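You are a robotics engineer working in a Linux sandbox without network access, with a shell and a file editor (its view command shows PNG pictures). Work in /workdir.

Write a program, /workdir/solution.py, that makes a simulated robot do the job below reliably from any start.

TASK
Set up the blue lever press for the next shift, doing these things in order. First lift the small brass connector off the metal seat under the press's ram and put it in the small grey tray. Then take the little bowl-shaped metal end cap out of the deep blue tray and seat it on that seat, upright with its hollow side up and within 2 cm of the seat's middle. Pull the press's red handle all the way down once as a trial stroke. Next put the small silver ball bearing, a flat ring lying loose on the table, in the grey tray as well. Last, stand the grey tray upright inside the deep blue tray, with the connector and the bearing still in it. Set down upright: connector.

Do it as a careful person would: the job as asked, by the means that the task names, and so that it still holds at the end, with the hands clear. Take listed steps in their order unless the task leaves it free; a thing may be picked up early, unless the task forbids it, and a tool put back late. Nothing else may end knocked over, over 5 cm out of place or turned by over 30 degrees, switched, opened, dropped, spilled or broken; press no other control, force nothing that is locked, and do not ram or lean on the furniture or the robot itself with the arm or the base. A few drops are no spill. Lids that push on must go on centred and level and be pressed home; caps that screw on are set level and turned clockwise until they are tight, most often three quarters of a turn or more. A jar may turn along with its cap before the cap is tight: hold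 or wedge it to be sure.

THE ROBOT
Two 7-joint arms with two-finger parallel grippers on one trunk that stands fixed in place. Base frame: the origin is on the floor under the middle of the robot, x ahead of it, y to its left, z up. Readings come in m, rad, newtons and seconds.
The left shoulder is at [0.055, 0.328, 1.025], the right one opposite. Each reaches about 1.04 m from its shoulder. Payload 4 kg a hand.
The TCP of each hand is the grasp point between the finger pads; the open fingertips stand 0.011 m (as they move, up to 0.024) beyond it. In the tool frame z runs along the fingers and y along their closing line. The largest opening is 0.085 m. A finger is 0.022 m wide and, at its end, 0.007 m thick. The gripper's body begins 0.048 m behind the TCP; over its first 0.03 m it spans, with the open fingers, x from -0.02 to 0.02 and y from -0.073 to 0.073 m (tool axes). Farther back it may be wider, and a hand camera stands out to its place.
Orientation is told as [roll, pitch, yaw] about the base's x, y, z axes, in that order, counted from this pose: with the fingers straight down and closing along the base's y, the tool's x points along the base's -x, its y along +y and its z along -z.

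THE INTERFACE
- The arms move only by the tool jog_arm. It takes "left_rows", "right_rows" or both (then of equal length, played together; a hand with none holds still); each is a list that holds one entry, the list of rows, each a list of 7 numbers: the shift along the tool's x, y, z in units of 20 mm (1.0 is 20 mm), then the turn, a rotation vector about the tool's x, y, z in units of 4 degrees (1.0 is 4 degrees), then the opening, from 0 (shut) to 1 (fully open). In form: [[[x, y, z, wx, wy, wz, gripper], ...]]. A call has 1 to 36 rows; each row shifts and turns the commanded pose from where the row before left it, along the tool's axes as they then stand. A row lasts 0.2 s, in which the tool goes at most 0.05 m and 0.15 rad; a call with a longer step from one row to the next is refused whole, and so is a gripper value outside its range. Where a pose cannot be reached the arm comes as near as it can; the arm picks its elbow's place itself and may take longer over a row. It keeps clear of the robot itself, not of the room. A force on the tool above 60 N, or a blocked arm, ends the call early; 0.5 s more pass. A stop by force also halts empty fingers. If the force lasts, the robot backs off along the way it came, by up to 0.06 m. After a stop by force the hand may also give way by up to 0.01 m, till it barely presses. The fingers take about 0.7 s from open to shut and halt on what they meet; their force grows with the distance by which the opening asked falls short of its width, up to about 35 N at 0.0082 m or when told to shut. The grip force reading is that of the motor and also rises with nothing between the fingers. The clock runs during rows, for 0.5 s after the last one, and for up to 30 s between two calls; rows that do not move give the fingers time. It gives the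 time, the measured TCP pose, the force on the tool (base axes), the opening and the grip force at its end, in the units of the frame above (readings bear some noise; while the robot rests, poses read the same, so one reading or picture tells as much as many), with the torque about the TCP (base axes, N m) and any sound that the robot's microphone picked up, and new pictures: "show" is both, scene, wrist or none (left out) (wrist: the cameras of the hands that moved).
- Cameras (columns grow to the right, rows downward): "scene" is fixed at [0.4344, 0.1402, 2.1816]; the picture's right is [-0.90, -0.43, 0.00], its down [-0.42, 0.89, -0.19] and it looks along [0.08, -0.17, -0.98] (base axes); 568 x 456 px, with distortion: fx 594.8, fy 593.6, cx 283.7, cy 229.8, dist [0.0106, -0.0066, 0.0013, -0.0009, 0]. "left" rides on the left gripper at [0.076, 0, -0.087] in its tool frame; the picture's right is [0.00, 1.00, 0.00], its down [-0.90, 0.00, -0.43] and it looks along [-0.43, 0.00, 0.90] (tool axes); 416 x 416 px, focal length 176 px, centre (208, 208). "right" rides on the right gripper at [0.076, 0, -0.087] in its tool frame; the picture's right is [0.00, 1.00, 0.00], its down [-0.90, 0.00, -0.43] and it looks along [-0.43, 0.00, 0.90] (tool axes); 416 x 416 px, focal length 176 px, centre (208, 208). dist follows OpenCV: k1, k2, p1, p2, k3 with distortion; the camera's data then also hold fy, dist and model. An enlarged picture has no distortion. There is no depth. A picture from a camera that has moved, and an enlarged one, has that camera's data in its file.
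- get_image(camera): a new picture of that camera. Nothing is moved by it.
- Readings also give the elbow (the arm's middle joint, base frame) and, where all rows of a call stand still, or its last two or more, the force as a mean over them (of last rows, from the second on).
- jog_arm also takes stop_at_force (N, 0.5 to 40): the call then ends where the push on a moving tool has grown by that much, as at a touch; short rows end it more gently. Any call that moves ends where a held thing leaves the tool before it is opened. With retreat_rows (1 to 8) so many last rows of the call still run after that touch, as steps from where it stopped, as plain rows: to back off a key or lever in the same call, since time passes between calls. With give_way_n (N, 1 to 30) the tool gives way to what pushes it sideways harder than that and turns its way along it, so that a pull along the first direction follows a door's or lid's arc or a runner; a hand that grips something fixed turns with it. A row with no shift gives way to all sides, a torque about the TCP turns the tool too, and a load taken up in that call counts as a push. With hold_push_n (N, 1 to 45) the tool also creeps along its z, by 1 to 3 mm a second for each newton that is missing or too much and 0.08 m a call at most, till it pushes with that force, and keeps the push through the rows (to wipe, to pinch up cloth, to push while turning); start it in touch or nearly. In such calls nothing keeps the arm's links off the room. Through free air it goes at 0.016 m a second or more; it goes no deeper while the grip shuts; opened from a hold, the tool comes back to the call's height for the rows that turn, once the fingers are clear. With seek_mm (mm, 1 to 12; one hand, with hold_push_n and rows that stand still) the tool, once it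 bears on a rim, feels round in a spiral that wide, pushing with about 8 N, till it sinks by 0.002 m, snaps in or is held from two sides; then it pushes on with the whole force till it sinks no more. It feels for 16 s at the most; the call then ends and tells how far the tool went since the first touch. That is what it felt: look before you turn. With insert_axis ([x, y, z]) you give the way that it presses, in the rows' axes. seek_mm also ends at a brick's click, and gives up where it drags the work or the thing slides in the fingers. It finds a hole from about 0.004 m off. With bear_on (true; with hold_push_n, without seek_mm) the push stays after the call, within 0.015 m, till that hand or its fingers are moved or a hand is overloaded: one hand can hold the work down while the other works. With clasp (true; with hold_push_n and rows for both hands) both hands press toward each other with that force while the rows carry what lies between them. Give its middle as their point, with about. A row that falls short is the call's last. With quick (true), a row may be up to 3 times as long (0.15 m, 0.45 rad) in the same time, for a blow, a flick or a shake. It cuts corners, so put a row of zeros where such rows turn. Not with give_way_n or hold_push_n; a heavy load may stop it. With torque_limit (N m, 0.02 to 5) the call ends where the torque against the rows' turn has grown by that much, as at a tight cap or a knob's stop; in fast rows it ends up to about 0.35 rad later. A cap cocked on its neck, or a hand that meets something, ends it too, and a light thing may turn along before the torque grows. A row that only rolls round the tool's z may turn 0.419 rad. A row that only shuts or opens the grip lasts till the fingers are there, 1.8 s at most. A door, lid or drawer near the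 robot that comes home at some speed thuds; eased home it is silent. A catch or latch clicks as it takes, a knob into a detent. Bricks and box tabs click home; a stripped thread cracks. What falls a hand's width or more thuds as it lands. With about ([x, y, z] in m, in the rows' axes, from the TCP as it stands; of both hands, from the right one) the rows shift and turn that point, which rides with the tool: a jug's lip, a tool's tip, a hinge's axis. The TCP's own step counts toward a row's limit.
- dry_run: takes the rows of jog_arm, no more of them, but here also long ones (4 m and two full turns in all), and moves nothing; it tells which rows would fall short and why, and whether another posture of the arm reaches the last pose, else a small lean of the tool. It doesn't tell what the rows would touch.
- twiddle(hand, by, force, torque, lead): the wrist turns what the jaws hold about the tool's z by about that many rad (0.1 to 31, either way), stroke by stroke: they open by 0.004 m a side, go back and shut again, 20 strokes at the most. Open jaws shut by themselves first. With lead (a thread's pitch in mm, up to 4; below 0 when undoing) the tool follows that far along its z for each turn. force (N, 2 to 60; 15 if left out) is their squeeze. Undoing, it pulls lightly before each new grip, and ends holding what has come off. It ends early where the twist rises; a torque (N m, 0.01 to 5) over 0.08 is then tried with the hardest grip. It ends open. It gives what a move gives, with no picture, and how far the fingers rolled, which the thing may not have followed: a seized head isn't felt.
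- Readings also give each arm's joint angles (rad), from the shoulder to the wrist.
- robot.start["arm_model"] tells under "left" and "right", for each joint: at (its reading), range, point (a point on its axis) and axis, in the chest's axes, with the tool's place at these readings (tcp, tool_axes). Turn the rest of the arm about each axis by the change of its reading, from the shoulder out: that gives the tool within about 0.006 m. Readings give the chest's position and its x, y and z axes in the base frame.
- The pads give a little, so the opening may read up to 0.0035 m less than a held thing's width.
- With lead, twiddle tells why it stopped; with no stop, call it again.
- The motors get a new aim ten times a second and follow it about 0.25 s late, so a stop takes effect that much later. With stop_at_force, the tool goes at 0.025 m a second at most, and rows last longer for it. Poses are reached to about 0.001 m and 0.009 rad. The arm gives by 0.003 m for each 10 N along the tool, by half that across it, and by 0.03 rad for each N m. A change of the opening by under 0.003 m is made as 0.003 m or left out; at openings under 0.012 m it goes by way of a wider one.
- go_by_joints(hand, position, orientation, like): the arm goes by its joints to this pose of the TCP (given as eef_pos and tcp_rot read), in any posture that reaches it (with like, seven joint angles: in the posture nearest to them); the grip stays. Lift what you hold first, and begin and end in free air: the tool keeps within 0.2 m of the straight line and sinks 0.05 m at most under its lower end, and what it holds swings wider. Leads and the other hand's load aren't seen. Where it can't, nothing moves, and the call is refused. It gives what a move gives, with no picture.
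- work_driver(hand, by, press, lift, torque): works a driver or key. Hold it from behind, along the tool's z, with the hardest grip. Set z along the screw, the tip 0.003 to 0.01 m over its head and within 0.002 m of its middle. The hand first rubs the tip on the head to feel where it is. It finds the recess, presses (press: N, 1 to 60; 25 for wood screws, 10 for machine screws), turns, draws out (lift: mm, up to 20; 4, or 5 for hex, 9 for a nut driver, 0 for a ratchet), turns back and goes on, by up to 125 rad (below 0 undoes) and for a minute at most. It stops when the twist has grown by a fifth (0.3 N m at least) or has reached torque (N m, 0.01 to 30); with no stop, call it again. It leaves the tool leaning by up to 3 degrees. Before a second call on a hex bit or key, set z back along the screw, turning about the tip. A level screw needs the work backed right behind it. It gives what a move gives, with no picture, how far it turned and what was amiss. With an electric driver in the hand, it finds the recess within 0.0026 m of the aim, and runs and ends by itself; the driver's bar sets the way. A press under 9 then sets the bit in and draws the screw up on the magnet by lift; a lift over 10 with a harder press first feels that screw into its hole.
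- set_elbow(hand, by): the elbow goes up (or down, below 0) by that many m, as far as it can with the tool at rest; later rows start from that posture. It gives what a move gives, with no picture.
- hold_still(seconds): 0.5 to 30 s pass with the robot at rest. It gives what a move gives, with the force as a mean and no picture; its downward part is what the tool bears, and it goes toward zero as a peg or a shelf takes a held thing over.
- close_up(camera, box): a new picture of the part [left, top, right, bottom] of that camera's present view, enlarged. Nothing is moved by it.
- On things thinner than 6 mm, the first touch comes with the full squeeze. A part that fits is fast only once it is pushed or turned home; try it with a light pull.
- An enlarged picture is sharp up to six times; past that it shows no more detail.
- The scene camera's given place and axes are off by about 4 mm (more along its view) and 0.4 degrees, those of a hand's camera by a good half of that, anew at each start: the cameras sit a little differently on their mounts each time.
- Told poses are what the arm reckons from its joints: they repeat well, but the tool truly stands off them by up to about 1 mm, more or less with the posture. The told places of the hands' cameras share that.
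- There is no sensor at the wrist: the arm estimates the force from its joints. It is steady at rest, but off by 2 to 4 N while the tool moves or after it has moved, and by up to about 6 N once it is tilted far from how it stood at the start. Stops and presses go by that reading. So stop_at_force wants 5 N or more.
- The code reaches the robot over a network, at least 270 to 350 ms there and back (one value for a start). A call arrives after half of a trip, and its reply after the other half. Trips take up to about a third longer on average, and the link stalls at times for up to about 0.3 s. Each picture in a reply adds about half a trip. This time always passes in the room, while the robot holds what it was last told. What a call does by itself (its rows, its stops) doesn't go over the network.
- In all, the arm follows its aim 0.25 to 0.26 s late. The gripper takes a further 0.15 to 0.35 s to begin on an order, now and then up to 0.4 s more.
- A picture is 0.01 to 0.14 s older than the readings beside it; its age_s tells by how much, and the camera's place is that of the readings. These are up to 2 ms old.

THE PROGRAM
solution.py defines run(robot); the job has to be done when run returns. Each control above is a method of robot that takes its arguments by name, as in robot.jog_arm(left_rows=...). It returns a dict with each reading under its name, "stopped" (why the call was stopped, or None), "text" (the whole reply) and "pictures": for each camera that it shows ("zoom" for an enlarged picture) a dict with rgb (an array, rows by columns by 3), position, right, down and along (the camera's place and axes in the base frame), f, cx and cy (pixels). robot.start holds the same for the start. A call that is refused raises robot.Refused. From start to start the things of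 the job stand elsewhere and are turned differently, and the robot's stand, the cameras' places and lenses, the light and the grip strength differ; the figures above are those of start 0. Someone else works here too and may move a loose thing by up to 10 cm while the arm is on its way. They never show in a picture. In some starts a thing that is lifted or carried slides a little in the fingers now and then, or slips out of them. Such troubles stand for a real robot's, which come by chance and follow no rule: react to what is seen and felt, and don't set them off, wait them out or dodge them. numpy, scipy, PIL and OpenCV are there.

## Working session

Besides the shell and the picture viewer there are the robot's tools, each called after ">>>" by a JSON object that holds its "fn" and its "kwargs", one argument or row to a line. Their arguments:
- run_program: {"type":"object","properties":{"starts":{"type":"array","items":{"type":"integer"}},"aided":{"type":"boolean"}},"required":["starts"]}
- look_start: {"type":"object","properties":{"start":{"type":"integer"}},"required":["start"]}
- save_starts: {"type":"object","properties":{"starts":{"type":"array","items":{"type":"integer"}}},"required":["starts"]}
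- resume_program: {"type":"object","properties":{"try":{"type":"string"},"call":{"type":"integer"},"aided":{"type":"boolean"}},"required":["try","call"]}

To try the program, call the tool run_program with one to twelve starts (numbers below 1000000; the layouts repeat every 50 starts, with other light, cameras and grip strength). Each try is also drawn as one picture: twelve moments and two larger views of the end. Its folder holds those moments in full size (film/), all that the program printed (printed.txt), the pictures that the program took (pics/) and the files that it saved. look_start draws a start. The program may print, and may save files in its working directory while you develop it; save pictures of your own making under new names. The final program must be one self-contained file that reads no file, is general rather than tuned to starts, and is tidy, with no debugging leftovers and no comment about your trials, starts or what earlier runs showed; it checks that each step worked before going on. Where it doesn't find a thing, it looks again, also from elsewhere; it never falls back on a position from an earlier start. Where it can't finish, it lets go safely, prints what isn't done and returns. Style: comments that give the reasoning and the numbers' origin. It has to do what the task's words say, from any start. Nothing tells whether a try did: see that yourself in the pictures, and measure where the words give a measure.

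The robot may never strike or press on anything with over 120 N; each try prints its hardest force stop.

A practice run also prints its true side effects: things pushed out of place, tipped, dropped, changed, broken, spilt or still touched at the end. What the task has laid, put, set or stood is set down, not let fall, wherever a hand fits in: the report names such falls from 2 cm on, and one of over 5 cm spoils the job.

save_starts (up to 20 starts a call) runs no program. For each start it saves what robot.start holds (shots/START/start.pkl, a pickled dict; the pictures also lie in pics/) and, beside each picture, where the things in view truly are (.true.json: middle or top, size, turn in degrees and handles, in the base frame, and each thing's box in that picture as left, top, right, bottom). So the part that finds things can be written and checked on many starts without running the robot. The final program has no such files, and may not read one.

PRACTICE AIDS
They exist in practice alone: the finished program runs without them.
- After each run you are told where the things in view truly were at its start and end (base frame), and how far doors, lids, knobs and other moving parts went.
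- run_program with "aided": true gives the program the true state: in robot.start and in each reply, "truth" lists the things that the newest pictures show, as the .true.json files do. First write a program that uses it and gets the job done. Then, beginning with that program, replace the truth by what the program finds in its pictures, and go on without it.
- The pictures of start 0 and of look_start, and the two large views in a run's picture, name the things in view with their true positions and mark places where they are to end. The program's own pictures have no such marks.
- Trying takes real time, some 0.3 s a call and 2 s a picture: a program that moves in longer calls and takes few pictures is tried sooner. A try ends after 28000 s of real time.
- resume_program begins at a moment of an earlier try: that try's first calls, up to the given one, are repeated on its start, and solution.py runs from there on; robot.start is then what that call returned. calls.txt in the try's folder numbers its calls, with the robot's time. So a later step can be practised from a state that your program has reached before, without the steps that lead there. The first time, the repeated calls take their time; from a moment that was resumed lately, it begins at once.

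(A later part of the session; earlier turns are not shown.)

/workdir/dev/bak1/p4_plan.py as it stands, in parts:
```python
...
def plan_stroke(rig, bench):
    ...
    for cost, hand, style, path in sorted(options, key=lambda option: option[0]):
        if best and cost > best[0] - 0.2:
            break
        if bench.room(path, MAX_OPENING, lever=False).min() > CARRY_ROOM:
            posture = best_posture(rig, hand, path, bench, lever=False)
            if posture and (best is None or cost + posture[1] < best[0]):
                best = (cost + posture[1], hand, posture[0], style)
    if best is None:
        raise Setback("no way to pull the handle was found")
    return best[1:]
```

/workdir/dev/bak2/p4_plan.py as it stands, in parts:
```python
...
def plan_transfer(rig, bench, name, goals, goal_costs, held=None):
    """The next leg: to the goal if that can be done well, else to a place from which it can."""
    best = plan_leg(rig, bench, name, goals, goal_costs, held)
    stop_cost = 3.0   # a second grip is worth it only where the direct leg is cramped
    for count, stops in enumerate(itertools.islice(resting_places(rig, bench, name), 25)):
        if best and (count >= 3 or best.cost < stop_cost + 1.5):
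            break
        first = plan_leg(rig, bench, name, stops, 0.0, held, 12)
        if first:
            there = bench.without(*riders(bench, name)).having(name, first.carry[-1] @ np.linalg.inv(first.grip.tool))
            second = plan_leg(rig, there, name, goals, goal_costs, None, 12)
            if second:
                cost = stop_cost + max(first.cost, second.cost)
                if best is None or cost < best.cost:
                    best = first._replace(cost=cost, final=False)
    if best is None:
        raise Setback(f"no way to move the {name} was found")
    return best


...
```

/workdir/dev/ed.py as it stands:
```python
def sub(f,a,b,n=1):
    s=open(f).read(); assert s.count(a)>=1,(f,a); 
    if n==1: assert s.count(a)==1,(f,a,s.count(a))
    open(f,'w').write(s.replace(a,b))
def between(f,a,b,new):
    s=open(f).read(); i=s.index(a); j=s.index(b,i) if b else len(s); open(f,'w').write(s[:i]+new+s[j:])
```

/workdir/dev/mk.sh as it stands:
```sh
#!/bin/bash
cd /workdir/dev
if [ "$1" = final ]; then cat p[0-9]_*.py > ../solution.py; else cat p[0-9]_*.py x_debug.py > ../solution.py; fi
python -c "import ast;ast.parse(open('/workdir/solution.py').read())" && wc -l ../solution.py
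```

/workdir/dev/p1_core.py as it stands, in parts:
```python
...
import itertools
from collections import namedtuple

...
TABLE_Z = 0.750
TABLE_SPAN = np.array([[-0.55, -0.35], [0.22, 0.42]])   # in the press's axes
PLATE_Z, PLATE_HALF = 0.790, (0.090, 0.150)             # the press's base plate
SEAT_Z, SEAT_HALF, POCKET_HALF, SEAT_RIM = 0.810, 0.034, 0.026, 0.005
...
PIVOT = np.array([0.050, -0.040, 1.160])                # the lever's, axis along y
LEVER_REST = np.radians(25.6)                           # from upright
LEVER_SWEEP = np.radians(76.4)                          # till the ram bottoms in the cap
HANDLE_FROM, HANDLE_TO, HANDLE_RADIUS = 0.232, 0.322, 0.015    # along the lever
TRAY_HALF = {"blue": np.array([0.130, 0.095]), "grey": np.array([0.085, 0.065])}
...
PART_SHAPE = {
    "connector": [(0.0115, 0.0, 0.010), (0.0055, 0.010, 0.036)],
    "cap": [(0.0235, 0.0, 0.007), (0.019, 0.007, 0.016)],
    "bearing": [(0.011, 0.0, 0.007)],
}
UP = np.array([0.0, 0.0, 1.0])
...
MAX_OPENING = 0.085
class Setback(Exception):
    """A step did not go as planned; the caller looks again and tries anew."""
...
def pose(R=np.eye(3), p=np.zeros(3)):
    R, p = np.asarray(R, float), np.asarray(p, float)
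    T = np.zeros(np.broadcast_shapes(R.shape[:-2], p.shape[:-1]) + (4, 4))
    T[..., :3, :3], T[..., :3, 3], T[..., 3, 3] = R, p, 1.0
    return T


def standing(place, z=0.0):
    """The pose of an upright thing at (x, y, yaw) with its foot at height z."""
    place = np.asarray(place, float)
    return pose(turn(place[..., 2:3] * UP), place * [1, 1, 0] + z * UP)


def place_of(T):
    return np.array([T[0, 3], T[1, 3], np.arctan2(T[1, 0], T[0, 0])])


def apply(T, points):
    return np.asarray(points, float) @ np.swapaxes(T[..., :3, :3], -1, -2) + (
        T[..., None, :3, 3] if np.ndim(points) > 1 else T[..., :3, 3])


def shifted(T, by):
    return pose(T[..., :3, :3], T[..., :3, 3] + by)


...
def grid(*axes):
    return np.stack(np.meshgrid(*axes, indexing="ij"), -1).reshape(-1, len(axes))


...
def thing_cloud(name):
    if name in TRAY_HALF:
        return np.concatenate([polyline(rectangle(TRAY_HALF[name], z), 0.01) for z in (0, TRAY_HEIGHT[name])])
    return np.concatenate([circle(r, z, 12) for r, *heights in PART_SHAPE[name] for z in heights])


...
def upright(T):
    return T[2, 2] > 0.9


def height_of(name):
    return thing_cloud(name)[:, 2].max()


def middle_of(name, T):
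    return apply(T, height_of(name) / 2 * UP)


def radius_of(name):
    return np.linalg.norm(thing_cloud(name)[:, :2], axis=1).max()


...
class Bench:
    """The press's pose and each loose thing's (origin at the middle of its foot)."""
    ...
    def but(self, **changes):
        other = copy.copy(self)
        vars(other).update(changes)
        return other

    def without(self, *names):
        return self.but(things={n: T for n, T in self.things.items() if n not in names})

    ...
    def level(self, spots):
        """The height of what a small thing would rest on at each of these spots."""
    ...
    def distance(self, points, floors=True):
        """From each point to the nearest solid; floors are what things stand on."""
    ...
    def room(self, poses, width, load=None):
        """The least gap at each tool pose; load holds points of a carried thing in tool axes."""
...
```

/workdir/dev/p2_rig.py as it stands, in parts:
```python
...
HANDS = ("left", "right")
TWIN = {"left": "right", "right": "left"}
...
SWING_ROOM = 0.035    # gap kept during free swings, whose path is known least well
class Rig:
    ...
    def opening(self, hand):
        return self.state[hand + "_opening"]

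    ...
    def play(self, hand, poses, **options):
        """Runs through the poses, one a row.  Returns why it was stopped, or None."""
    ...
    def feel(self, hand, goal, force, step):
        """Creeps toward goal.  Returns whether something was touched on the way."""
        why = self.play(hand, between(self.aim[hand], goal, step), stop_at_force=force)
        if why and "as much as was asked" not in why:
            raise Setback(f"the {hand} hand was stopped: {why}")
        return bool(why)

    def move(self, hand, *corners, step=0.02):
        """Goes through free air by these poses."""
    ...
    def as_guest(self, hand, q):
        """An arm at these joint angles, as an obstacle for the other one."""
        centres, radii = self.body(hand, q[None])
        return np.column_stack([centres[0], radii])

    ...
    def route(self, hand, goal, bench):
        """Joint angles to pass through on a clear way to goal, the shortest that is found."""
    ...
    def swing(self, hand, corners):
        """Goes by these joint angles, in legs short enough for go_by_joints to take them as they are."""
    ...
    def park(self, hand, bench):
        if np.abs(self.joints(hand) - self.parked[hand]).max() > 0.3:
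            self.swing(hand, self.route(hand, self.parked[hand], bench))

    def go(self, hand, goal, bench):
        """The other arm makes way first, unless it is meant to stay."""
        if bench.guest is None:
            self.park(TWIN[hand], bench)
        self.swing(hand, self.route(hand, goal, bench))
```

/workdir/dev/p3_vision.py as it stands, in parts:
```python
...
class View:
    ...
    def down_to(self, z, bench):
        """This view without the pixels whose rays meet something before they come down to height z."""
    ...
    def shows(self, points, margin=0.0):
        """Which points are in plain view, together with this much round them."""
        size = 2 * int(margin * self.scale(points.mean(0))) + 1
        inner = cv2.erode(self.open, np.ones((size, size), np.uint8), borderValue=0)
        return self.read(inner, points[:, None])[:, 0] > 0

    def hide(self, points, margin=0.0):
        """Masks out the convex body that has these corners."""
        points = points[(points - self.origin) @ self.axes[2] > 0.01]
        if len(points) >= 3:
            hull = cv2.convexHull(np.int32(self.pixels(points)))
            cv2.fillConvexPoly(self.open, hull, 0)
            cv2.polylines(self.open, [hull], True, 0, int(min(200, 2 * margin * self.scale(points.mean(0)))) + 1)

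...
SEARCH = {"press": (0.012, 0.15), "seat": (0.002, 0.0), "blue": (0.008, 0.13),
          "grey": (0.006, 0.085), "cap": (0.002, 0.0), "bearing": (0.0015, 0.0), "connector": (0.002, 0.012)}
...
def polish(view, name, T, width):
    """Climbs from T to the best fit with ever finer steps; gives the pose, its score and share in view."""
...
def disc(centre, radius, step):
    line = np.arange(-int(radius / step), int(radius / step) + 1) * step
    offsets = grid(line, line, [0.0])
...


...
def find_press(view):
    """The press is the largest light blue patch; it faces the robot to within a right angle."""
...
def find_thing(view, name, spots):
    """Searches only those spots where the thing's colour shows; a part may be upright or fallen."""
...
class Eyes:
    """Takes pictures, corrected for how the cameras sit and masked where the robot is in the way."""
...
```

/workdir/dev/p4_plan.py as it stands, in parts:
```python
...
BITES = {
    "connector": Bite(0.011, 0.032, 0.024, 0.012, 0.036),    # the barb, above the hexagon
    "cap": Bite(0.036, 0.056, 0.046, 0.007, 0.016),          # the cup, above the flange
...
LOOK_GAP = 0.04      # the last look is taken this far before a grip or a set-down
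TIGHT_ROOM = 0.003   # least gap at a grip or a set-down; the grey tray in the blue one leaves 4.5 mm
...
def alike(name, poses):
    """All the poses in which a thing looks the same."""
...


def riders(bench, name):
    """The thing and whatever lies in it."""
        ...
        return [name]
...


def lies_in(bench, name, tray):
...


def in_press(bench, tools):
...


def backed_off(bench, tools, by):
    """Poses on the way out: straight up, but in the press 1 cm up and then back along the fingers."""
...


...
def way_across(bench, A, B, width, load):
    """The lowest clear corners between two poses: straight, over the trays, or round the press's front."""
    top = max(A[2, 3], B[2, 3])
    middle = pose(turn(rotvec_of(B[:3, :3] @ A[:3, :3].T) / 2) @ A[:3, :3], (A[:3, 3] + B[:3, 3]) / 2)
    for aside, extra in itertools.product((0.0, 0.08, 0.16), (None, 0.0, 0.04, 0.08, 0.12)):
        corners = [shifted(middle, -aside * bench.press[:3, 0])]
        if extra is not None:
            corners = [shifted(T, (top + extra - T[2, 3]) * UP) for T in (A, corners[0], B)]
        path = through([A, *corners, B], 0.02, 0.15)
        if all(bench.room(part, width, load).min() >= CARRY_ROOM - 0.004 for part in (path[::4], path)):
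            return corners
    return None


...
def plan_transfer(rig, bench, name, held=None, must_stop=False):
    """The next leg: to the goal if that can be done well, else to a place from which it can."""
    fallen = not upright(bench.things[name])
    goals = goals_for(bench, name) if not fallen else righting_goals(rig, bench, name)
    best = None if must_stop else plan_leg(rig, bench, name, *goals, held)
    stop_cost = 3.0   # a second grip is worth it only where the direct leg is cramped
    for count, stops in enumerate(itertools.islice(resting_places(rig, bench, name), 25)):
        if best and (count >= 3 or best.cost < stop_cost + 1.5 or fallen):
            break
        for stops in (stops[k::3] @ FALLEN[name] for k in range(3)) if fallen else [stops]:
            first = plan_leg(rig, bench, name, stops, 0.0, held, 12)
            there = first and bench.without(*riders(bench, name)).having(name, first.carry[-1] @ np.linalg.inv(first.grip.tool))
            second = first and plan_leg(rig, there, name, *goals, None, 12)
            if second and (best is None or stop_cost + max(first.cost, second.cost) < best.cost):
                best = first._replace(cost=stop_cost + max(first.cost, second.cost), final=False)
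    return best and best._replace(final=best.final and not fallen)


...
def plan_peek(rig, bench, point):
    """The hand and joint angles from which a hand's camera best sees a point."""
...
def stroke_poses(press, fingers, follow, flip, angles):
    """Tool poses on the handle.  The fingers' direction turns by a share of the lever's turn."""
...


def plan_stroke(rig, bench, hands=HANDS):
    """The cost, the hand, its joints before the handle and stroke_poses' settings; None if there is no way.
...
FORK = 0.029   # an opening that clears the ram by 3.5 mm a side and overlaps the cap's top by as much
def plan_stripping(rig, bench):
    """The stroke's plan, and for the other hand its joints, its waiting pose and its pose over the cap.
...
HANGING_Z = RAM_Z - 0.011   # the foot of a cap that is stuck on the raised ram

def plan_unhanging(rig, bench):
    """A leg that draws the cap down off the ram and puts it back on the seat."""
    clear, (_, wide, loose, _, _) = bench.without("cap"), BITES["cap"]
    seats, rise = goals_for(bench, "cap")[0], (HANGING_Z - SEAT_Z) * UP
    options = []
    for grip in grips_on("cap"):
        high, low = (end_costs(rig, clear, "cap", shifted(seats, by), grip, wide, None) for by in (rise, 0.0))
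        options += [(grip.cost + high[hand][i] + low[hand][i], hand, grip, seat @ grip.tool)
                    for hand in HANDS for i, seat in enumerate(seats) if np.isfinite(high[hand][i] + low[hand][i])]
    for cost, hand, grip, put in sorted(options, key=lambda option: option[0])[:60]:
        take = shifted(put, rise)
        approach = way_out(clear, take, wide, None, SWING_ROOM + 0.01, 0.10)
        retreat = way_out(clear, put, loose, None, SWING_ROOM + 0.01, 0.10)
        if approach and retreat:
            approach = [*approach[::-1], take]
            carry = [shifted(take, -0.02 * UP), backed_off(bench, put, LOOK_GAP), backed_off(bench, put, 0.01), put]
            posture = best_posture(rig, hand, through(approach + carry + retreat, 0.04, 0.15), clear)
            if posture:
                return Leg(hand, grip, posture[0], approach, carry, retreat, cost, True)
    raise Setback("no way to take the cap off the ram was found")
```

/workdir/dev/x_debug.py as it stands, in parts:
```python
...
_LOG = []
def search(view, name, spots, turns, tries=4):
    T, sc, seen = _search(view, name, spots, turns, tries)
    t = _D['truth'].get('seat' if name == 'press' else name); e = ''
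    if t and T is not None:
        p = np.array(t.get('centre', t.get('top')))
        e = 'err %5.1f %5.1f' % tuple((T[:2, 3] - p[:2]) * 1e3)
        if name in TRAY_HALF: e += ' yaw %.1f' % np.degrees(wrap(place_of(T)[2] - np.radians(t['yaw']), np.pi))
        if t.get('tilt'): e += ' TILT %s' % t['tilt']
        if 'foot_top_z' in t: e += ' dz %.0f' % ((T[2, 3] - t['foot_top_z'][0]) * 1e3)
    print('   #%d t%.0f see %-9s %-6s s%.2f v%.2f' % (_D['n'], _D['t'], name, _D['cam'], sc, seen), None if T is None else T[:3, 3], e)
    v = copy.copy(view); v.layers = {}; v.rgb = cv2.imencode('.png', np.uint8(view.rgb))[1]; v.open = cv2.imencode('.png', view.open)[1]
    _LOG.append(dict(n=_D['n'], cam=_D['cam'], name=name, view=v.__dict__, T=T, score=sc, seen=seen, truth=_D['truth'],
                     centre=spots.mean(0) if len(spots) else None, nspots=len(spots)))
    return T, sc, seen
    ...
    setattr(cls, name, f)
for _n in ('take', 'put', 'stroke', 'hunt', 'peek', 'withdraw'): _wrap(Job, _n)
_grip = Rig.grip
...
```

```bash
cd /workdir/dev; python - <<'EOF'
from ed import *
sub('p2_rig.py','''            self.swing(hand, self.route(hand, self.parked[hand], bench))
''','''            twin = self.as_guest(TWIN[hand], self.joints(TWIN[hand]))
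            self.swing(hand, self.route(hand, self.parked[hand], bench.but(guest=twin)))
''')
sub('p4_plan.py','''    fallen = not upright(bench.things[name])
    goals =''','''    if name == "grey" and lies_in(bench, "cap", "blue"):   # it will be out by the time the tray goes in
        bench = bench.without("cap")
    fallen = not upright(bench.things[name])
    goals =''')
sub('p4_plan.py','''    raise Setback("no way to take the cap off the ram was found")
''','''    return None
''')
sub('p4_plan.py','''"""A leg that draws the cap down off the ram and puts it back on the seat."""''','''"""A leg that draws the cap down off the ram and puts it back on the seat, or None."""''')
EOF
cat > p5_job.py <<'EOF'


# ---------------------------------------------------------------------------
# The job.  It keeps a record of where everything is, always does the first
# step that the record shows to be open, and corrects the record by looking.
# ---------------------------------------------------------------------------
STEPS = {"connector": "the connector stands in the grey tray", "cap": "the cap is on the seat",
         "stroke": "the trial stroke is made", "bearing": "the bearing is in the grey tray",
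         "grey": "the grey tray stands in the blue one"}
HOME = {"connector": "grey", "bearing": "grey", "grey": "blue", "cap": "seat"}
# The least score at which a fit counts as the thing.
SURE = {"press": 0.4, "seat": 0.25, "blue": 0.38, "grey": 0.32, "cap": 0.28, "bearing": 0.28, "connector": 0.3}
MOVED_BY = 0.12        # someone may move a thing by 10 cm
CAP_CENTRED = 0.0015   # the ram, 22 mm thick, has to pass into the cap's hollow of 26 mm
CAP_SEATED = 0.012     # the 2 cm that are asked, less what the scene camera may be off


class Job:
    def __init__(self, robot):
        self.rig = Rig(robot)
        self.eyes = Eyes(self.rig)
        self.bench = None
        self.held = None        # (name, hand, grip) while something is carried
        self.doubted = {"cap", "bearing"}   # things to be looked for before the next plan
        self.fell = set()       # things that slipped and have not been set down by hand since
        self.seatings = 0       # how often the cap has been put on the seat
        self.pressed = False    # the ram has been down since the cap was last seen
        self.stroked = self.tray_handy = self.tray_shifted = False

    # ----- looking ---------------------------------------------------------
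    def seat(self):
        return self.bench.press[:3, 3] + SEAT_Z * UP

    def record(self, name, T):
        """Notes a new pose; what lies in a tray has gone along with it."""
        if name in TRAY_HALF and name in self.bench.things:
            before = self.bench.things[name]
            T = max(alike(name, T), key=lambda same: same[:3, 0] @ before[:3, 0])
            for rider in riders(self.bench, name)[1:]:
                self.record(rider, T @ np.linalg.inv(before) @ self.bench.things[rider])
        # A round part is given the press's turn, so that grips square to the press are among those tried.
        round_part = name in PART_SHAPE and upright(T)
        self.bench.things[name] = pose(self.bench.press[:3, :3], T[:3, 3]) if round_part else T

    def fit(self, view, name, spots):
        """Looks for a thing resting at any of these spots, and records it if it is there."""
        clear = self.bench.without(*riders(self.bench, name))
        spots = np.column_stack([spots[:, :2], clear.level(spots[:, :2])])
        fits = []
        for part in (spots[spots[:, 2] < PLATE_Z], spots[spots[:, 2] >= PLATE_Z]):
            if len(part):
                fits.append(find_thing(view.down_to(part[:, 2].max() + height_of(name), clear), name, part))
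        T, score, _ = max(fits, key=lambda fit: fit[1])
        if score < SURE[name]:
            return False
        self.record(name, T)
        return True

    def view(self, camera, centre=None, radius=0.0):
        view = self.eyes.view(camera, centre, radius)
        if self.held:
            name, hand, grip = self.held
            view.hide(apply(self.rig.tool(hand) @ np.linalg.inv(grip.tool), thing_cloud(name)), 0.002)
        return view

    def see(self, camera, name, reach):
        """Whether a thing is seen within reach of its place on record."""
        middle = middle_of(name, self.bench.things[name])
        view = self.view(camera, middle, reach + max(radius_of(name), height_of(name) / 2) + 0.008)
        return self.fit(view, name, disc(middle, reach, SEARCH[name][0]))

    def see_seat(self, hand, reach):
        """Corrects the press's place by a near look at the seat.  Returns the correction."""
        press = self.bench.press
        view = self.view(hand, self.seat(), reach + 0.05).down_to(SEAT_Z + SEAT_RIM, self.bench)
        T, score, _ = search(view, "seat", disc(press[:3, 3], reach, SEARCH["seat"][0]), [pose(press[:3, :3])])
        if score < SURE["seat"]:
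            raise Setback("the seat was not seen")
        self.bench.press = T
        return T[:3, 3] - press[:3, 3]

    def peek(self, point):
        hand, joints = plan_peek(self.rig, self.bench, point)
        self.rig.go(hand, joints, self.bench)
        self.rig.grip(hand, MAX_OPENING)
        return hand

    def park(self):
        for hand in sorted(HANDS, key=lambda hand: -self.rig.tool(hand)[2, 3]):   # the upper hand first
            self.rig.park(hand, self.bench)

    def hunt(self, name, near=None):
        """Searches the whole table, with the scene camera first and a hand's where that cannot see."""
        self.park()
        clear = self.bench.without(*riders(self.bench, name))
        spots = apply(clear.press, grid(*(np.arange(a, b, SEARCH[name][0]) for a, b in TABLE_SPAN.T), [0.0]))
        spots[:, 2] = clear.level(spots[:, :2])
        whole = self.view("scene")
        if name in PART_SHAPE:   # too small to be sure of in the whole picture
            spots = spots[clear.distance(spots + 0.006 * UP, False) > 0.005]
        elif self.fit(whole, name, spots):
            return
        near = spots.mean(0) if near is None else near
        from_above = whole.down_to(TABLE_Z + 0.02, clear).shows(spots) & (name in PART_SHAPE)
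        unseen = np.ones(len(spots), bool)
        for _ in range(24):
            spot = spots[(np.linalg.norm(spots - near, axis=1) + 0.4 * ~from_above + 9 * ~unseen).argmin()]
            apart = np.linalg.norm(spots - spot, axis=1)
            if from_above[apart.argmin()]:
                self.park()
                view = self.view("scene", spot, 0.16)
                from_above &= apart > 0.14
            else:
                view = self.view(self.peek(spot))
                unseen &= apart > 0.04
            if self.fit(view, name, spots[apart < 0.2]):
                return
            unseen &= ~(view.down_to(TABLE_Z + 0.02, clear).shows(spots, 0.015) & (apart < 0.2))
            if not unseen.any():
                break
        raise Setback(f"the {name} was not found")

    def check_trays(self):
        """Looks with the scene camera whether a tray has been moved, and then puts its record right."""
        whole, moved = self.view("scene"), False
        for name in [n for n in TRAY_HALF if not (self.held and self.held[0] == n)]:
            before = self.bench.things[name]
            clear = self.bench.without(*riders(self.bench, name))
            T, score, seen = polish(whole.down_to(before[2, 3] + height_of(name), clear), name, before, 0.004)
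            if seen > 0.5 and (score < SURE[name] or np.linalg.norm(T[:3, 3] - before[:3, 3]) > 0.008):
                moved |= self.fit(whole, name, disc(before[:3, 3], MOVED_BY, SEARCH[name][0]))
        if moved:
            raise Setback("a tray has been moved")

    def survey(self):
        for hand in HANDS:   # this leads away from the table, so it needs no knowledge of it
            self.rig.swing(hand, [self.rig.parked[hand]])
        press, score, _ = find_press(self.view("scene"))
        if score < SURE["press"]:
            raise Setback("the press was not found")
        self.bench = Bench(press)
        for name in TRAY_HALF:
            self.hunt(name)
        # The scene camera may be 15 mm off, but alike for all things: the seat tells by how much.
        hand = self.peek(self.seat())
        shift = self.see_seat(hand, 0.03)
        self.eyes.scene_shift += shift
        self.bench.things = {name: shifted(T, shift) for name, T in self.bench.things.items()}
        self.record("connector", pose(p=self.seat()))
        if not self.see(hand, "connector", 0.03):
            self.doubted.add("connector")

    def find(self, name):
        """Makes sure of where a thing is now."""
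        things = self.bench.things
        if name == "cap" and self.pressed:   # it is on the seat, or else stuck on the ram
            hand = self.peek(self.seat())
            self.see_seat(hand, 0.008)
            if not self.see(hand, name, CAP_SEATED):
                self.record(name, shifted(self.bench.press, HANGING_Z * UP))
            self.pressed = False
        elif name not in things:
            self.hunt(name, things["blue"][:3, 3] if name == "cap" else None)
        elif not self.see("scene", name, 0.015):
            self.hunt(name, things[name][:3, 3])

    def follow(self, hand, name):
        """Looks at a thing from the hand.  Returns the small correction to its pose on record."""
        if name == "seat":
            return pose(p=self.see_seat(hand, 0.008))
        before = self.bench.things[name]
        if not (self.see(hand, name, 0.015) or self.see(hand, name, MOVED_BY)):
            self.doubted.add(name)
            raise Setback(f"the {name} is not where it was")
        change = self.bench.things[name] @ np.linalg.inv(before)
        outline = apply(before, thing_cloud(name))
        if np.linalg.norm(apply(change, outline) - outline, axis=1).max() > 0.015:
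            raise Setback(f"the {name} has been moved")
        return change

    def in_hand(self):
        """The grip as the hand's camera sees it, since the thing may have slid between the fingers."""
        name, hand, grip = self.held
        tool = self.rig.tool(hand)
        guess = tool @ np.linalg.inv(grip.tool)
        view = self.eyes.view(hand, guess[:3, 3], radius_of(name) + 0.012)
        T, score, _ = search(view, name, disc(guess[:3, 3], 0.010, SEARCH[name][0]), [pose(guess[:3, :3])])
        # Its size in the picture tells how far along the line of sight it is.
        sight = T[:3, 3] + height_of(name) * UP - view.origin
        T, score, _ = max((polish(view, name, shifted(T, sight * drop / -sight[2]), 0.0)
                           for drop in np.arange(-0.002, 0.0071, 0.001)), key=lambda fit: fit[1])
        return np.linalg.inv(T) @ tool if score > SURE[name] else grip.tool

    def done(self, step):
        if step == "stroke":
            return self.stroked
        T = self.bench.things.get(step)
        if T is None or not upright(T) or step in self.fell or (self.held and self.held[0] == step):
            return False
        if step == "cap":   # the ram's mouth centres what three careful tries could not
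            return np.linalg.norm(T[:3, 3] - self.seat()) < (
                CAP_SEATED if self.stroked else CAP_CENTRED * (1 + 2 * (self.seatings >= 3)))
        return lies_in(self.bench, step, HOME[step])

    # ----- handling --------------------------------------------------------
    def holds(self, hand, width):
        # The pads give, so the opening reads up to 3.5 mm less than the thing's width.
        return -0.0045 < self.rig.opening(hand) - width < 0.003

    def take(self, name, leg):
        rig, hand, tool, bite = self.rig, leg.hand, leg.approach[-1], leg.grip.bite
        landmark = "seat" if hangs(self.bench, name) else name
        rig.grip(hand, max(bite.wide, 0.05))   # wide enough for the camera to see past the fingers
        rig.go(hand, leg.joints, self.bench)
        self.check_trays()
        for gap in (LOOK_GAP, 0.0):
            tool = self.follow(hand, landmark) @ tool
            around = self.bench if name == "grey" else self.bench.without(name)
            if around.room(tool[None], bite.wide)[0] < TIGHT_ROOM / 2:
                raise Setback(f"the grip on the {name} is too cramped")
            if gap:
                rig.grip(hand, bite.wide)
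                rig.move(hand, backed_off(self.bench, tool, gap), step=0.012)
        rig.move(hand, backed_off(self.bench, tool, 0.01), step=0.008)
        # A false touch, from the wandering force reading, does not come twice.
        for _ in range(2):
            if not rig.feel(hand, tool, 8, 0.003) or np.linalg.norm(rig.tool(hand)[:3, 3] - tool[:3, 3]) < 0.002:
                break
        else:
            self.doubted.add(name)
            raise Setback(f"the fingers met something on the way to the {name}")
        rig.grip(hand, 0.0)
        if not self.holds(hand, bite.width):
            self.doubted.add(name)
            raise Setback(f"the grip on the {name} missed")
        self.held = (name, hand, leg.grip)
        rig.move(hand, shifted(rig.aim[hand], leg.carry[0][:3, 3] - leg.approach[-1][:3, 3]), step=0.003)

    def put(self, name, leg):
        rig, hand, tool, bite = self.rig, leg.hand, leg.carry[-1], leg.grip.bite
        goal = tool @ np.linalg.inv(leg.grip.tool)
        rig.move(hand, *leg.carry[1:-2], step=0.015)
        self.check_trays()
        if leg.final:
            goal = self.follow(hand, HOME[name]) @ goal
        tool = goal @ (self.in_hand() if leg.final and name in ("cap", "grey") else leg.grip.tool)
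        above = backed_off(self.bench, tool, 0.01)
        if in_press(self.bench, tool):
            rig.move(hand, above, step=0.008)
        else:
            rig.move(hand, shifted(above, (rig.aim[hand][2, 3] - above[2, 3]) * UP))
        # The force reading wanders by a few newtons, so a touch counts only when it comes twice.
        for goal_now, step in ((above, 0.005), (shifted(tool, -0.003 * UP), 0.0015)):
            if rig.feel(hand, goal_now, 6, step) and (rig.aim[hand][2, 3] < tool[2, 3] + 0.001
                                                       or rig.feel(hand, goal_now, 6, 0.0015)):
                break
        if rig.tool(hand)[2, 3] > tool[2, 3] + 0.012:
            raise Setback(f"something is in the way of the {name}")
        if not self.holds(hand, bite.width):
            raise Setback(f"the {name} slipped")
        rig.grip(hand, bite.loose)
        self.held = None
        self.fell.discard(name)
        self.seatings += name == "cap" and leg.final
        self.record(name, goal)
        self.doubted.update(riders(self.bench, name))
        drift = rig.aim[hand][:3, 3] - leg.carry[-1][:3, 3]
        rig.move(hand, *[shifted(T, drift) for T in leg.retreat], step=0.012)
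        rig.grip(hand, 0.07)   # so that the camera sees past the fingers
        if name == "cap" and leg.final:
            self.follow(hand, "seat")
        self.doubted -= {n for n in riders(self.bench, name) if self.see(hand, n, 0.025)}

    def withdraw(self):
        """After a setback: notes whether the load is lost, and brings the hands out into the open."""
        rig = self.rig
        if self.held and not self.holds(self.held[1], self.held[2].bite.width):
            name, hand, grip = self.held
            self.record(name, standing(place_of(rig.tool(hand) @ np.linalg.inv(grip.tool)), TABLE_Z))
            self.doubted.update(riders(self.bench, name))
            self.fell.add(name)
            self.held = None
        for hand in HANDS:
            rig.aim[hand] = rig.tool(hand)
            if self.held and self.held[1] == hand:
                continue
            if rig.asked[hand] == 0.0:
                rig.grip(hand, rig.opening(hand) + 0.01)
            poses = np.array([backed_off(self.bench, rig.aim[hand], by) for by in np.arange(0, 0.2, 0.01)])
            free = np.flatnonzero(self.bench.room(poses, rig.asked[hand]) > SWING_ROOM)
            if len(free) and free[0]:
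                rig.move(hand, poses[1], poses[free[0]], step=0.012)

    def stroke(self):
        """Pulls the handle down to its stop and leads it back."""
        rig, bench = self.rig, self.bench
        stroke, fork = plan_stripping(rig, bench) or (plan_stroke(rig, bench), None)
        if stroke is None:
            raise Setback("no way to pull the handle was found")
        hand, joints, style = stroke[1:]
        helper = TWIN[hand]

        def arc(*degrees):
            return stroke_poses(bench.press, *style, LEVER_REST + np.radians(np.arange(*degrees)))

        def swept():
            x, _, z = apply(np.linalg.inv(bench.press) @ rig.tool(hand), 0.006 * UP) - PIVOT
            return np.degrees(np.arctan2(-x, z) - LEVER_REST)

        if fork:
            rig.grip(helper, 0.07)
            rig.go(helper, fork[0], bench)
            waiting, over = rig.aim[helper], self.follow(helper, "seat") @ fork[1]
            self.follow(helper, "cap")
            rig.grip(helper, FORK)
            bench = bench.but(guest=rig.as_guest(helper, rig.joints(helper)))
        rig.grip(hand, MAX_OPENING)
        rig.go(hand, joints, bench)
        rig.move(hand, arc(0, 1)[0], step=0.012)
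        try:
            rig.grip(hand, 0.0)
            if not self.holds(hand, 2 * HANDLE_RADIUS):
                raise Setback("the grip on the handle missed")
            self.pressed = True
            self.doubted.add("cap")
            # The ram reaches the cap at about 70 degrees; from there the hand feels for the stop.
            if not rig.play(hand, arc(2, 69, 2)):
                for _ in range(3):   # friction in the cap may feel like the stop
                    rig.play(hand, arc(swept() + 0.5, 84, 0.5), stop_at_force=18)
                    if swept() > np.degrees(LEVER_SWEEP) - 0.4:
                        break
            self.stroked = swept() > 70 and self.holds(hand, 2 * HANDLE_RADIUS)
            if fork:
                rig.move(helper, backed_off(bench, over, 0.01), step=0.008)
                rig.feel(helper, over, 6, 0.002)
        finally:
            # The lever is sprung: it is led back up, not let fly, and slowly while the ram leaves the cap.
            if self.holds(hand, 2 * HANDLE_RADIUS):
                back = arc(0, max(swept(), 0.1), 0.5)[::-1]
                rig.play(hand, np.concatenate([back[:20], back[20::5], back[-1:]]))
            rig.grip(hand, MAX_OPENING)
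            rig.move(hand, rig.aim[hand] @ pose(p=-0.10 * UP), step=0.012)
        if fork:
            rig.move(helper, backed_off(bench, over, 0.01), waiting, step=0.008)
        rig.park(hand, bench)
        if not self.stroked:
            raise Setback("the handle did not go all the way down")

    # ----- deciding --------------------------------------------------------
    def next_leg(self, step):
        """The thing that has to be moved next for this step, and the leg for it (None if there is none)."""
        rig, bench = self.rig, self.bench
        if self.held:
            name = self.held[0]
            return name, plan_transfer(rig, bench, name, self.held[1:], name == "grey" and step != "grey")
        if hangs(bench, step):
            return step, plan_unhanging(rig, bench)
        if not self.tray_handy:   # if the grey tray needs a stop on its way, it makes that leg while it is empty
            leg = plan_transfer(rig, bench, "grey")
            if leg and not leg.final:
                return "grey", leg
            self.tray_handy = True
        leg = plan_transfer(rig, bench, step)
        if leg is None and HOME[step] == "grey" and not self.tray_shifted:   # it may do with the tray elsewhere
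            self.tray_shifted = True
            return "grey", plan_transfer(rig, bench, "grey", must_stop=True)
        return step, leg

    def open_steps(self):
        return [step for step in STEPS if self.bench is None or not self.done(step)]

    def advance(self):
        """Does one piece of the first open step.  Returns whether there was any."""
        if self.bench is None or "connector" not in self.bench.things:
            self.survey()
        for name in [n for n in (*TRAY_HALF, *PART_SHAPE) if n in self.doubted and not self.held]:
            self.find(name)
            self.doubted.discard(name)
        steps = self.open_steps()
        if not steps:
            return False
        if steps[0] == "stroke" and not self.held:
            self.stroke()
            return True
        name, leg = self.next_leg(steps[0])
        if leg is None:
            self.doubted.add(name)
            raise Setback(f"no way to move the {name} was found")
        if not self.held:
            self.take(name, leg)
        self.put(name, leg)
        self.tray_shifted &= name == "grey"
        return True

    def work(self):
        """Goes on until a last look at everything, with the hands away, shows the job done."""
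        setbacks, checked = Counter(), False
        for _ in range(60):
            try:
                if setbacks["pending"]:
                    setbacks["pending"] = 0
                    self.withdraw()
                if self.advance():
                    checked = False
                elif checked:
                    return
                else:
                    self.park()
                    self.doubted.update(HOME)
                    checked = True
            except (Setback, self.rig.robot.Refused) as why:
                print(f"{why}; looking again")
                setbacks.update([str(why), "pending"] if self.bench else [str(why)])
                if setbacks[str(why)] > 3:
                    return

    def leave(self):
        """Sets down whatever is still held, and takes the hands away."""
        self.withdraw()
        if self.held:
            name, hand, grip = self.held
            self.rig.feel(hand, shifted(self.rig.aim[hand], -0.3 * UP), 6, 0.004)
            self.rig.grip(hand, grip.bite.loose)
            self.held = None
            self.withdraw()
        self.park()


def run(robot):
    job = Job(robot)
    job.work()
    missing = [STEPS[step] for step in STEPS if step in job.open_steps() or step in job.doubted]
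    try:
        if job.bench:
            job.leave()
    except (Setback, robot.Refused) as why:
        print(f"the hands could not be taken away: {why}")
    print("Not done, or not confirmed: " + "; ".join(missing) if missing else "The press is set up.")
EOF
python - <<'EOF'
from ed import *
sub('p1_core.py','from collections import namedtuple','from collections import Counter, namedtuple')
sub('p4_plan.py','''def plan_unhanging(''','''def hangs(bench, name):
    return name == "cap" and bench.things[name][2, 3] > (SEAT_Z + HANGING_Z) / 2


def plan_unhanging(''')
sub('x_debug.py',"for _n in ('take', 'put', 'stroke', 'hunt', 'peek', 'withdraw')","for _n in ('take', 'put', 'stroke', 'hunt', 'peek', 'withdraw', 'find')")
sub('x_debug.py',"""        if t.get('tilt'): e += ' TILT %s' % t['tilt']""","""        if t.get('tilt'): e += ' TILT %s' % t['tilt']
        if not upright(T): e += ' (fallen model)'""")
sub('x_debug.py',"    _LOG.append(dict(","    if upright(turns[0]): _LOG.append(dict(")
EOF
./mk.sh
```

```text
1910 ../solution.py
```

>>> {"fn": "run_program", "kwargs": {
  "starts": [0,1,3],
  "aided": true
}}

```text
start 0: the program ran to its end; ended at 457 s after 205 calls; force stops 0; side effects: bearing tray is still touched; picture: runs/017_start0/film.png
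truly, at the start (base frame, m): hose connector middle [0.888, -0.017, 0.828], turned 18.0 degrees; ball bearing tray inside top [0.617, 0.227, 0.757], turned 17.0 degrees; end cap middle [0.513, -0.244, 0.765], turned 92.0 degrees; lever press nest top [0.88, -0.02, 0.81], turned -90.0 degrees; lever press handle middle [0.857, -0.06, 1.313], turned to -0.0 degrees (shut 0.0, open 80.0); ball bearing middle [0.55, 0.1, 0.753], turned 9.0 degrees; ball bearing tray middle [0.617, 0.227, 0.772], turned 17.0 degrees; end cap tray inside top [0.485, -0.244, 0.757], turned 94.0 degrees; end cap tray middle [0.485, -0.244, 0.805], turned 94.0 degrees
truly, at the end (base frame, m): hose connector middle [0.468, -0.27, 0.912], turned -125.0 degrees; ball bearing tray inside top [0.49, -0.268, 0.894], turned -85.0 degrees; end cap middle [0.88, -0.02, 0.818], turned 105.0 degrees; lever press nest top [0.88, -0.02, 0.81], turned -90.0 degrees; lever press handle middle [0.857, -0.06, 1.313], turned to -0.0 degrees (shut 0.0, open 80.0); ball bearing middle [0.511, -0.267, 0.897], turned -78.0 degrees; ball bearing tray middle [0.49, -0.268, 0.909], turned -85.0 degrees; end cap tray middle [0.485, -0.244, 0.805], turned 94.0 degrees; lever press ram middle [0.88, -0.02, 1.054], slid to 0.0 (shut 0.0, open 0.08)
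truly, parts that move: lever press handle turns from 0 (shut) to 80 (open) degrees: -0 at the start, -0 to 76.2 on the way, -0 at the end; lever press ram slides from 0 (shut) to 80 (open) mm: -0 at the start, -0 to 76.2 on the way, 0 at the end
185 t422 jog_arm left [0.6121, 0.246, 0.7844] F [-1.5, -1.4, 2.5] op 0.0215 stopped in row 9 (left hand): the force on the tool changed by as much as was asked; the commanded pose now lies on the row's line, as far along as th
   #189 t428 see bearing   leftz  s0.67 v1.00 [0.6124 0.2474 0.757 ] err   1.4   0.4 dz 0
#189 t428 [683s] take grey left lean 10u cost 2.9 final True
   #193 t432 see grey      leftz  s0.70 v0.91 [0.6177 0.227  0.75  ] err   0.7  -0.0 yaw -0.0 dz 0
   #196 t438 see grey      leftz  s0.64 v0.83 [0.6177 0.2271 0.75  ] err   0.7   0.1 yaw -0.2 dz 0
   #198 t442 jog_arm left [0.545, 0.2024, 0.808] F [-1.7, -0.2, 1.3] op 0.0363 
   #199 shut: 0.0172 [-2.4 -0.5  1.2]
#200 t445 [705s] put grey left lean 10u cost 2.9 final True
   #204 t455 see blue      leftz  s0.00 v0.00 None 
   #205 t455 see blue      left   s0.37 v0.49 [ 0.4828 -0.2041  0.75  ] err  -2.2  39.9 yaw -0.2 dz 0
the blue is not where it was; looking again
#205 t455 [729s] withdraw 
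Traceback (most recent call last):
  File "solution.py", line 1907, in run
    try: _run(_Spy(robot))
         ~~~~^^^^^^^^^^^^^
  File "solution.py", line 1827, in run
    job.work()
    ~~~~~~~~^^
  File "solution.py", line 1799, in work
    if self.advance():
       ~~~~~~~~~~~~^^
  File "solution.py", line 1781, in advance
    name, leg = self.next_leg(steps[0])
                ~~~~~~~~~~~~~^^^^^^^^^^
  File "solution.py", line 1751, in next_leg
    return name, plan_transfer(rig, bench, name, self.held[1:], name == "grey" and step != "grey")
                 ~~~~~~~~~~~~~^^^^^^^^^^^^^^^^^^^^^^^^^^^^^^^^^^^^^^^^^^^^^^^^^^^^^^^^^^^^^^^^^^^^
  File "solution.py", line 1227, in plan_transfer
    best = None if must_stop else plan_leg(rig, bench, name, *goals, held)
                                  ~~~~~~~~^^^^^^^^^^^^^^^^^^^^^^^^^^^^^^^^
  File "solution.py", line 1180, in plan_leg
    lift = way_out(clear, take, width, load, CARRY_ROOM, 0.01 if held else LOOK_GAP)
  File "solution.py", line 1084, in way_out
    return [poses[0], poses[free[0]]] if len(free) and gaps[:free[0]].min() >= TIGHT_ROOM else None
                                                       ~~~~~~~~~~~~~~~~~~^^
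ValueError: zero-size array to reduction operation minimum which has no identity

END #205 t455 [729s]

start 1: the program ran to its end; ended at 580 s after 259 calls; force stops 0; side effects: bearing tray is still touched; picture: runs/017_start1/film.png
truly, at the start (base frame, m): hose connector middle [0.823, -0.267, 0.828], turned -113.0 degrees; ball bearing tray inside top [0.763, 0.223, 0.757], turned -74.0 degrees; end cap middle [0.528, -0.056, 0.765], turned -82.0 degrees; lever press nest top [0.82, -0.283, 0.81], turned -135.0 degrees; lever press handle middle [0.776, -0.294, 1.313], turned to -0.0 degrees (shut 0.0, open 80.0); ball bearing middle [0.938, 0.153, 0.753], turned 64.0 degrees; ball bearing tray middle [0.763, 0.223, 0.772], turned -74.0 degrees; end cap tray inside top [0.556, -0.053, 0.757], turned -80.0 degrees
truly, at the end (base frame, m): hose connector middle [0.587, -0.08, 0.912], turned -82.0 degrees; ball bearing tray inside top [0.564, -0.073, 0.894], turned -80.0 degrees; end cap middle [0.821, -0.282, 0.818], turned -93.0 degrees; lever press nest top [0.82, -0.283, 0.81], turned -135.0 degrees; lever press handle middle [0.776, -0.294, 1.313], turned to -0.0 degrees (shut 0.0, open 80.0); ball bearing middle [0.537, -0.055, 0.897], turned 68.0 degrees; ball bearing tray middle [0.564, -0.073, 0.909], turned -80.0 degrees; end cap tray middle [0.556, -0.053, 0.805], turned -80.0 degrees; lever press ram middle [0.82, -0.283, 1.054], slid to 0.0 (shut 0.0, open 0.08)
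truly, parts that move: lever press handle turns from 0 (shut) to 80 (open) degrees: -0 at the start, -0 to 76.1 on the way, -0 at the end; lever press ram slides from 0 (shut) to 80 (open) mm: -0 at the start, -0 to 76.1 on the way, 0 at the end
z  s0.68 v0.78 [0.7636 0.2228 0.75  ] err   0.6  -0.2 yaw -0.0 dz 0
   #239 t543 jog_arm left [0.733, 0.2374, 0.794] F [0.6, -1.9, 1.7] op 0.0213 
   #240 t546 jog_arm left [0.7334, 0.2376, 0.7843] F [-1.4, -1.7, 6.4] op 0.0213 
   #244 t552 see bearing   leftz  s0.65 v1.00 [0.7346 0.2376 0.757 ] err   0.6  -0.4 dz 0
#244 t552 [898s] take grey left lean 10u cost 2.5 final True
   #248 t557 see grey      leftz  s0.69 v0.91 [0.7645 0.2235 0.75  ] err   1.5   0.5 yaw 0.1 dz 0
   #251 t562 see grey      leftz  s0.67 v0.81 [0.764  0.2232 0.75  ] err   1.0   0.2 yaw 0.2 dz 0
   #253 t567 jog_arm left [0.7395, 0.296, 0.807] F [-0.5, -0.8, -0.2] op 0.0359 
   #254 shut: 0.0167 [-0.7 -0.6 -0.3]
#255 t570 [924s] put grey left lean 10u cost 2.5 final True
   #258 t578 see blue      leftz  s0.00 v0.00 None 
   #259 t578 see blue      left   s0.36 v0.48 [ 0.5509 -0.0122  0.75  ] err  -5.1  40.8 yaw 0.8 dz 0
the blue is not where it was; looking again
#259 t578 [944s] withdraw 
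Traceback (most recent call last):
  File "solution.py", line 1907, in run
    try: _run(_Spy(robot))
         ~~~~^^^^^^^^^^^^^
  File "solution.py", line 1827, in run
    job.work()
    ~~~~~~~~^^
  File "solution.py", line 1799, in work
    if self.advance():
       ~~~~~~~~~~~~^^
  File "solution.py", line 1781, in advance
    name, leg = self.next_leg(steps[0])
                ~~~~~~~~~~~~~^^^^^^^^^^
  File "solution.py", line 1751, in next_leg
    return name, plan_transfer(rig, bench, name, self.held[1:], name == "grey" and step != "grey")
                 ~~~~~~~~~~~~~^^^^^^^^^^^^^^^^^^^^^^^^^^^^^^^^^^^^^^^^^^^^^^^^^^^^^^^^^^^^^^^^^^^^
  File "solution.py", line 1227, in plan_transfer
    best = None if must_stop else plan_leg(rig, bench, name, *goals, held)
                                  ~~~~~~~~^^^^^^^^^^^^^^^^^^^^^^^^^^^^^^^^
  File "solution.py", line 1180, in plan_leg
    lift = way_out(clear, take, width, load, CARRY_ROOM, 0.01 if held else LOOK_GAP)
  File "solution.py", line 1084, in way_out
    return [poses[0], poses[free[0]]] if len(free) and gaps[:free[0]].min() >= TIGHT_ROOM else None
                                                       ~~~~~~~~~~~~~~~~~~^^
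ValueError: zero-size array to reduction operation minimum which has no identity

END #259 t578 [944s]

start 3: the program ran to its end; ended at 478 s after 206 calls; force stops 0; side effects: bearing tray is still touched; picture: runs/017_start3/film.png
truly, at the start (base frame, m): hose connector middle [0.827, -0.213, 0.828], turned -178.0 degrees; ball bearing tray inside top [0.721, 0.305, 0.757], turned -32.0 degrees; end cap middle [0.446, -0.038, 0.765], turned 132.0 degrees; lever press nest top [0.82, -0.212, 0.81], turned -135.0 degrees; lever press handle middle [0.776, -0.224, 1.313], turned to -0.0 degrees (shut 0.0, open 80.0); ball bearing middle [0.457, 0.103, 0.753], turned -54.0 degrees; ball bearing tray middle [0.721, 0.305, 0.772], turned -32.0 degrees; end cap tray inside top [0.424, -0.057, 0.757], turned 134.0 degrees; end cap tray middle [0.424, -0.057, 0.805], turned 134.0 degrees
truly, at the end (base frame, m): hose connector middle [0.454, -0.055, 0.912], turned -127.0 degrees; ball bearing tray inside top [0.439, -0.07, 0.894], turned -45.0 degrees; end cap middle [0.82, -0.212, 0.818], turned 142.0 degrees; lever press nest top [0.82, -0.212, 0.81], turned -135.0 degrees; lever press handle middle [0.776, -0.224, 1.313], turned to -0.0 degrees (shut 0.0, open 80.0); ball bearing middle [0.425, -0.085, 0.898], turned -45.0 degrees; ball bearing tray middle [0.439, -0.07, 0.91], turned -45.0 degrees; end cap tray middle [0.424, -0.057, 0.805], turned 134.0 degrees
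truly, parts that move: lever press handle turns from 0 (shut) to 80 (open) degrees: -0 at the start, -0 to 76.3 on the way, -0 at the end; lever press ram slides from 0 (shut) to 80 (open) mm: -0 at the start, -0 to 76.3 on the way, 0 at the end
eftz  s0.59 v0.84 [0.7211 0.3058 0.75  ] err   0.1   0.8 yaw -0.6 dz 0
   #182 t429 jog_arm left [0.7115, 0.289, 0.7933] F [0.2, -1.3, 0.8] op 0.0213 
   #183 t432 jog_arm left [0.712, 0.2891, 0.7843] F [-0.2, -1.2, 5.8] op 0.0213 
   #187 t438 see bearing   leftz  s0.73 v1.00 [0.7101 0.287  0.757 ] err  -0.9  -1.0 dz 0
#187 t438 [706s] take grey left lean 0d cost 2.3 final True
   #194 t453 see grey      leftz  s0.68 v0.93 [0.7204 0.3052 0.75  ] err  -0.6   0.2 yaw -0.6 dz 0
   #197 t458 see grey      leftz  s0.60 v0.80 [0.7205 0.3047 0.75  ] err  -0.5  -0.3 yaw -0.4 dz 0
   #199 t462 jog_arm left [0.6564, 0.3454, 0.8069] F [1.0, -0.4, 1.1] op 0.0364 
   #200 shut: 0.0168 [ 0.5 -0.2  2.1]
#201 t466 [740s] put grey left lean 0d cost 2.3 final True
   #205 t476 see blue      leftz  s0.00 v0.00 None 
   #206 t476 see blue      left   s0.41 v0.42 [ 0.4192 -0.003   0.75  ] err  -4.8  54.0 yaw -87.8 dz 0
the blue has been moved; looking again
#206 t476 [763s] withdraw 
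Traceback (most recent call last):
  File "solution.py", line 1907, in run
    try: _run(_Spy(robot))
         ~~~~^^^^^^^^^^^^^
  File "solution.py", line 1827, in run
    job.work()
    ~~~~~~~~^^
  File "solution.py", line 1799, in work
    if self.advance():
       ~~~~~~~~~~~~^^
  File "solution.py", line 1781, in advance
    name, leg = self.next_leg(steps[0])
                ~~~~~~~~~~~~~^^^^^^^^^^
  File "solution.py", line 1751, in next_leg
    return name, plan_transfer(rig, bench, name, self.held[1:], name == "grey" and step != "grey")
                 ~~~~~~~~~~~~~^^^^^^^^^^^^^^^^^^^^^^^^^^^^^^^^^^^^^^^^^^^^^^^^^^^^^^^^^^^^^^^^^^^^
  File "solution.py", line 1227, in plan_transfer
    best = None if must_stop else plan_leg(rig, bench, name, *goals, held)
                                  ~~~~~~~~^^^^^^^^^^^^^^^^^^^^^^^^^^^^^^^^
  File "solution.py", line 1180, in plan_leg
    lift = way_out(clear, take, width, load, CARRY_ROOM, 0.01 if held else LOOK_GAP)
  File "solution.py", line 1084, in way_out
    return [poses[0], poses[free[0]]] if len(free) and gaps[:free[0]].min() >= TIGHT_ROOM else None
                                                       ~~~~~~~~~~~~~~~~~~^^
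ValueError: zero-size array to reduction operation minimum which has no identity

END #206 t476 [763s]
```

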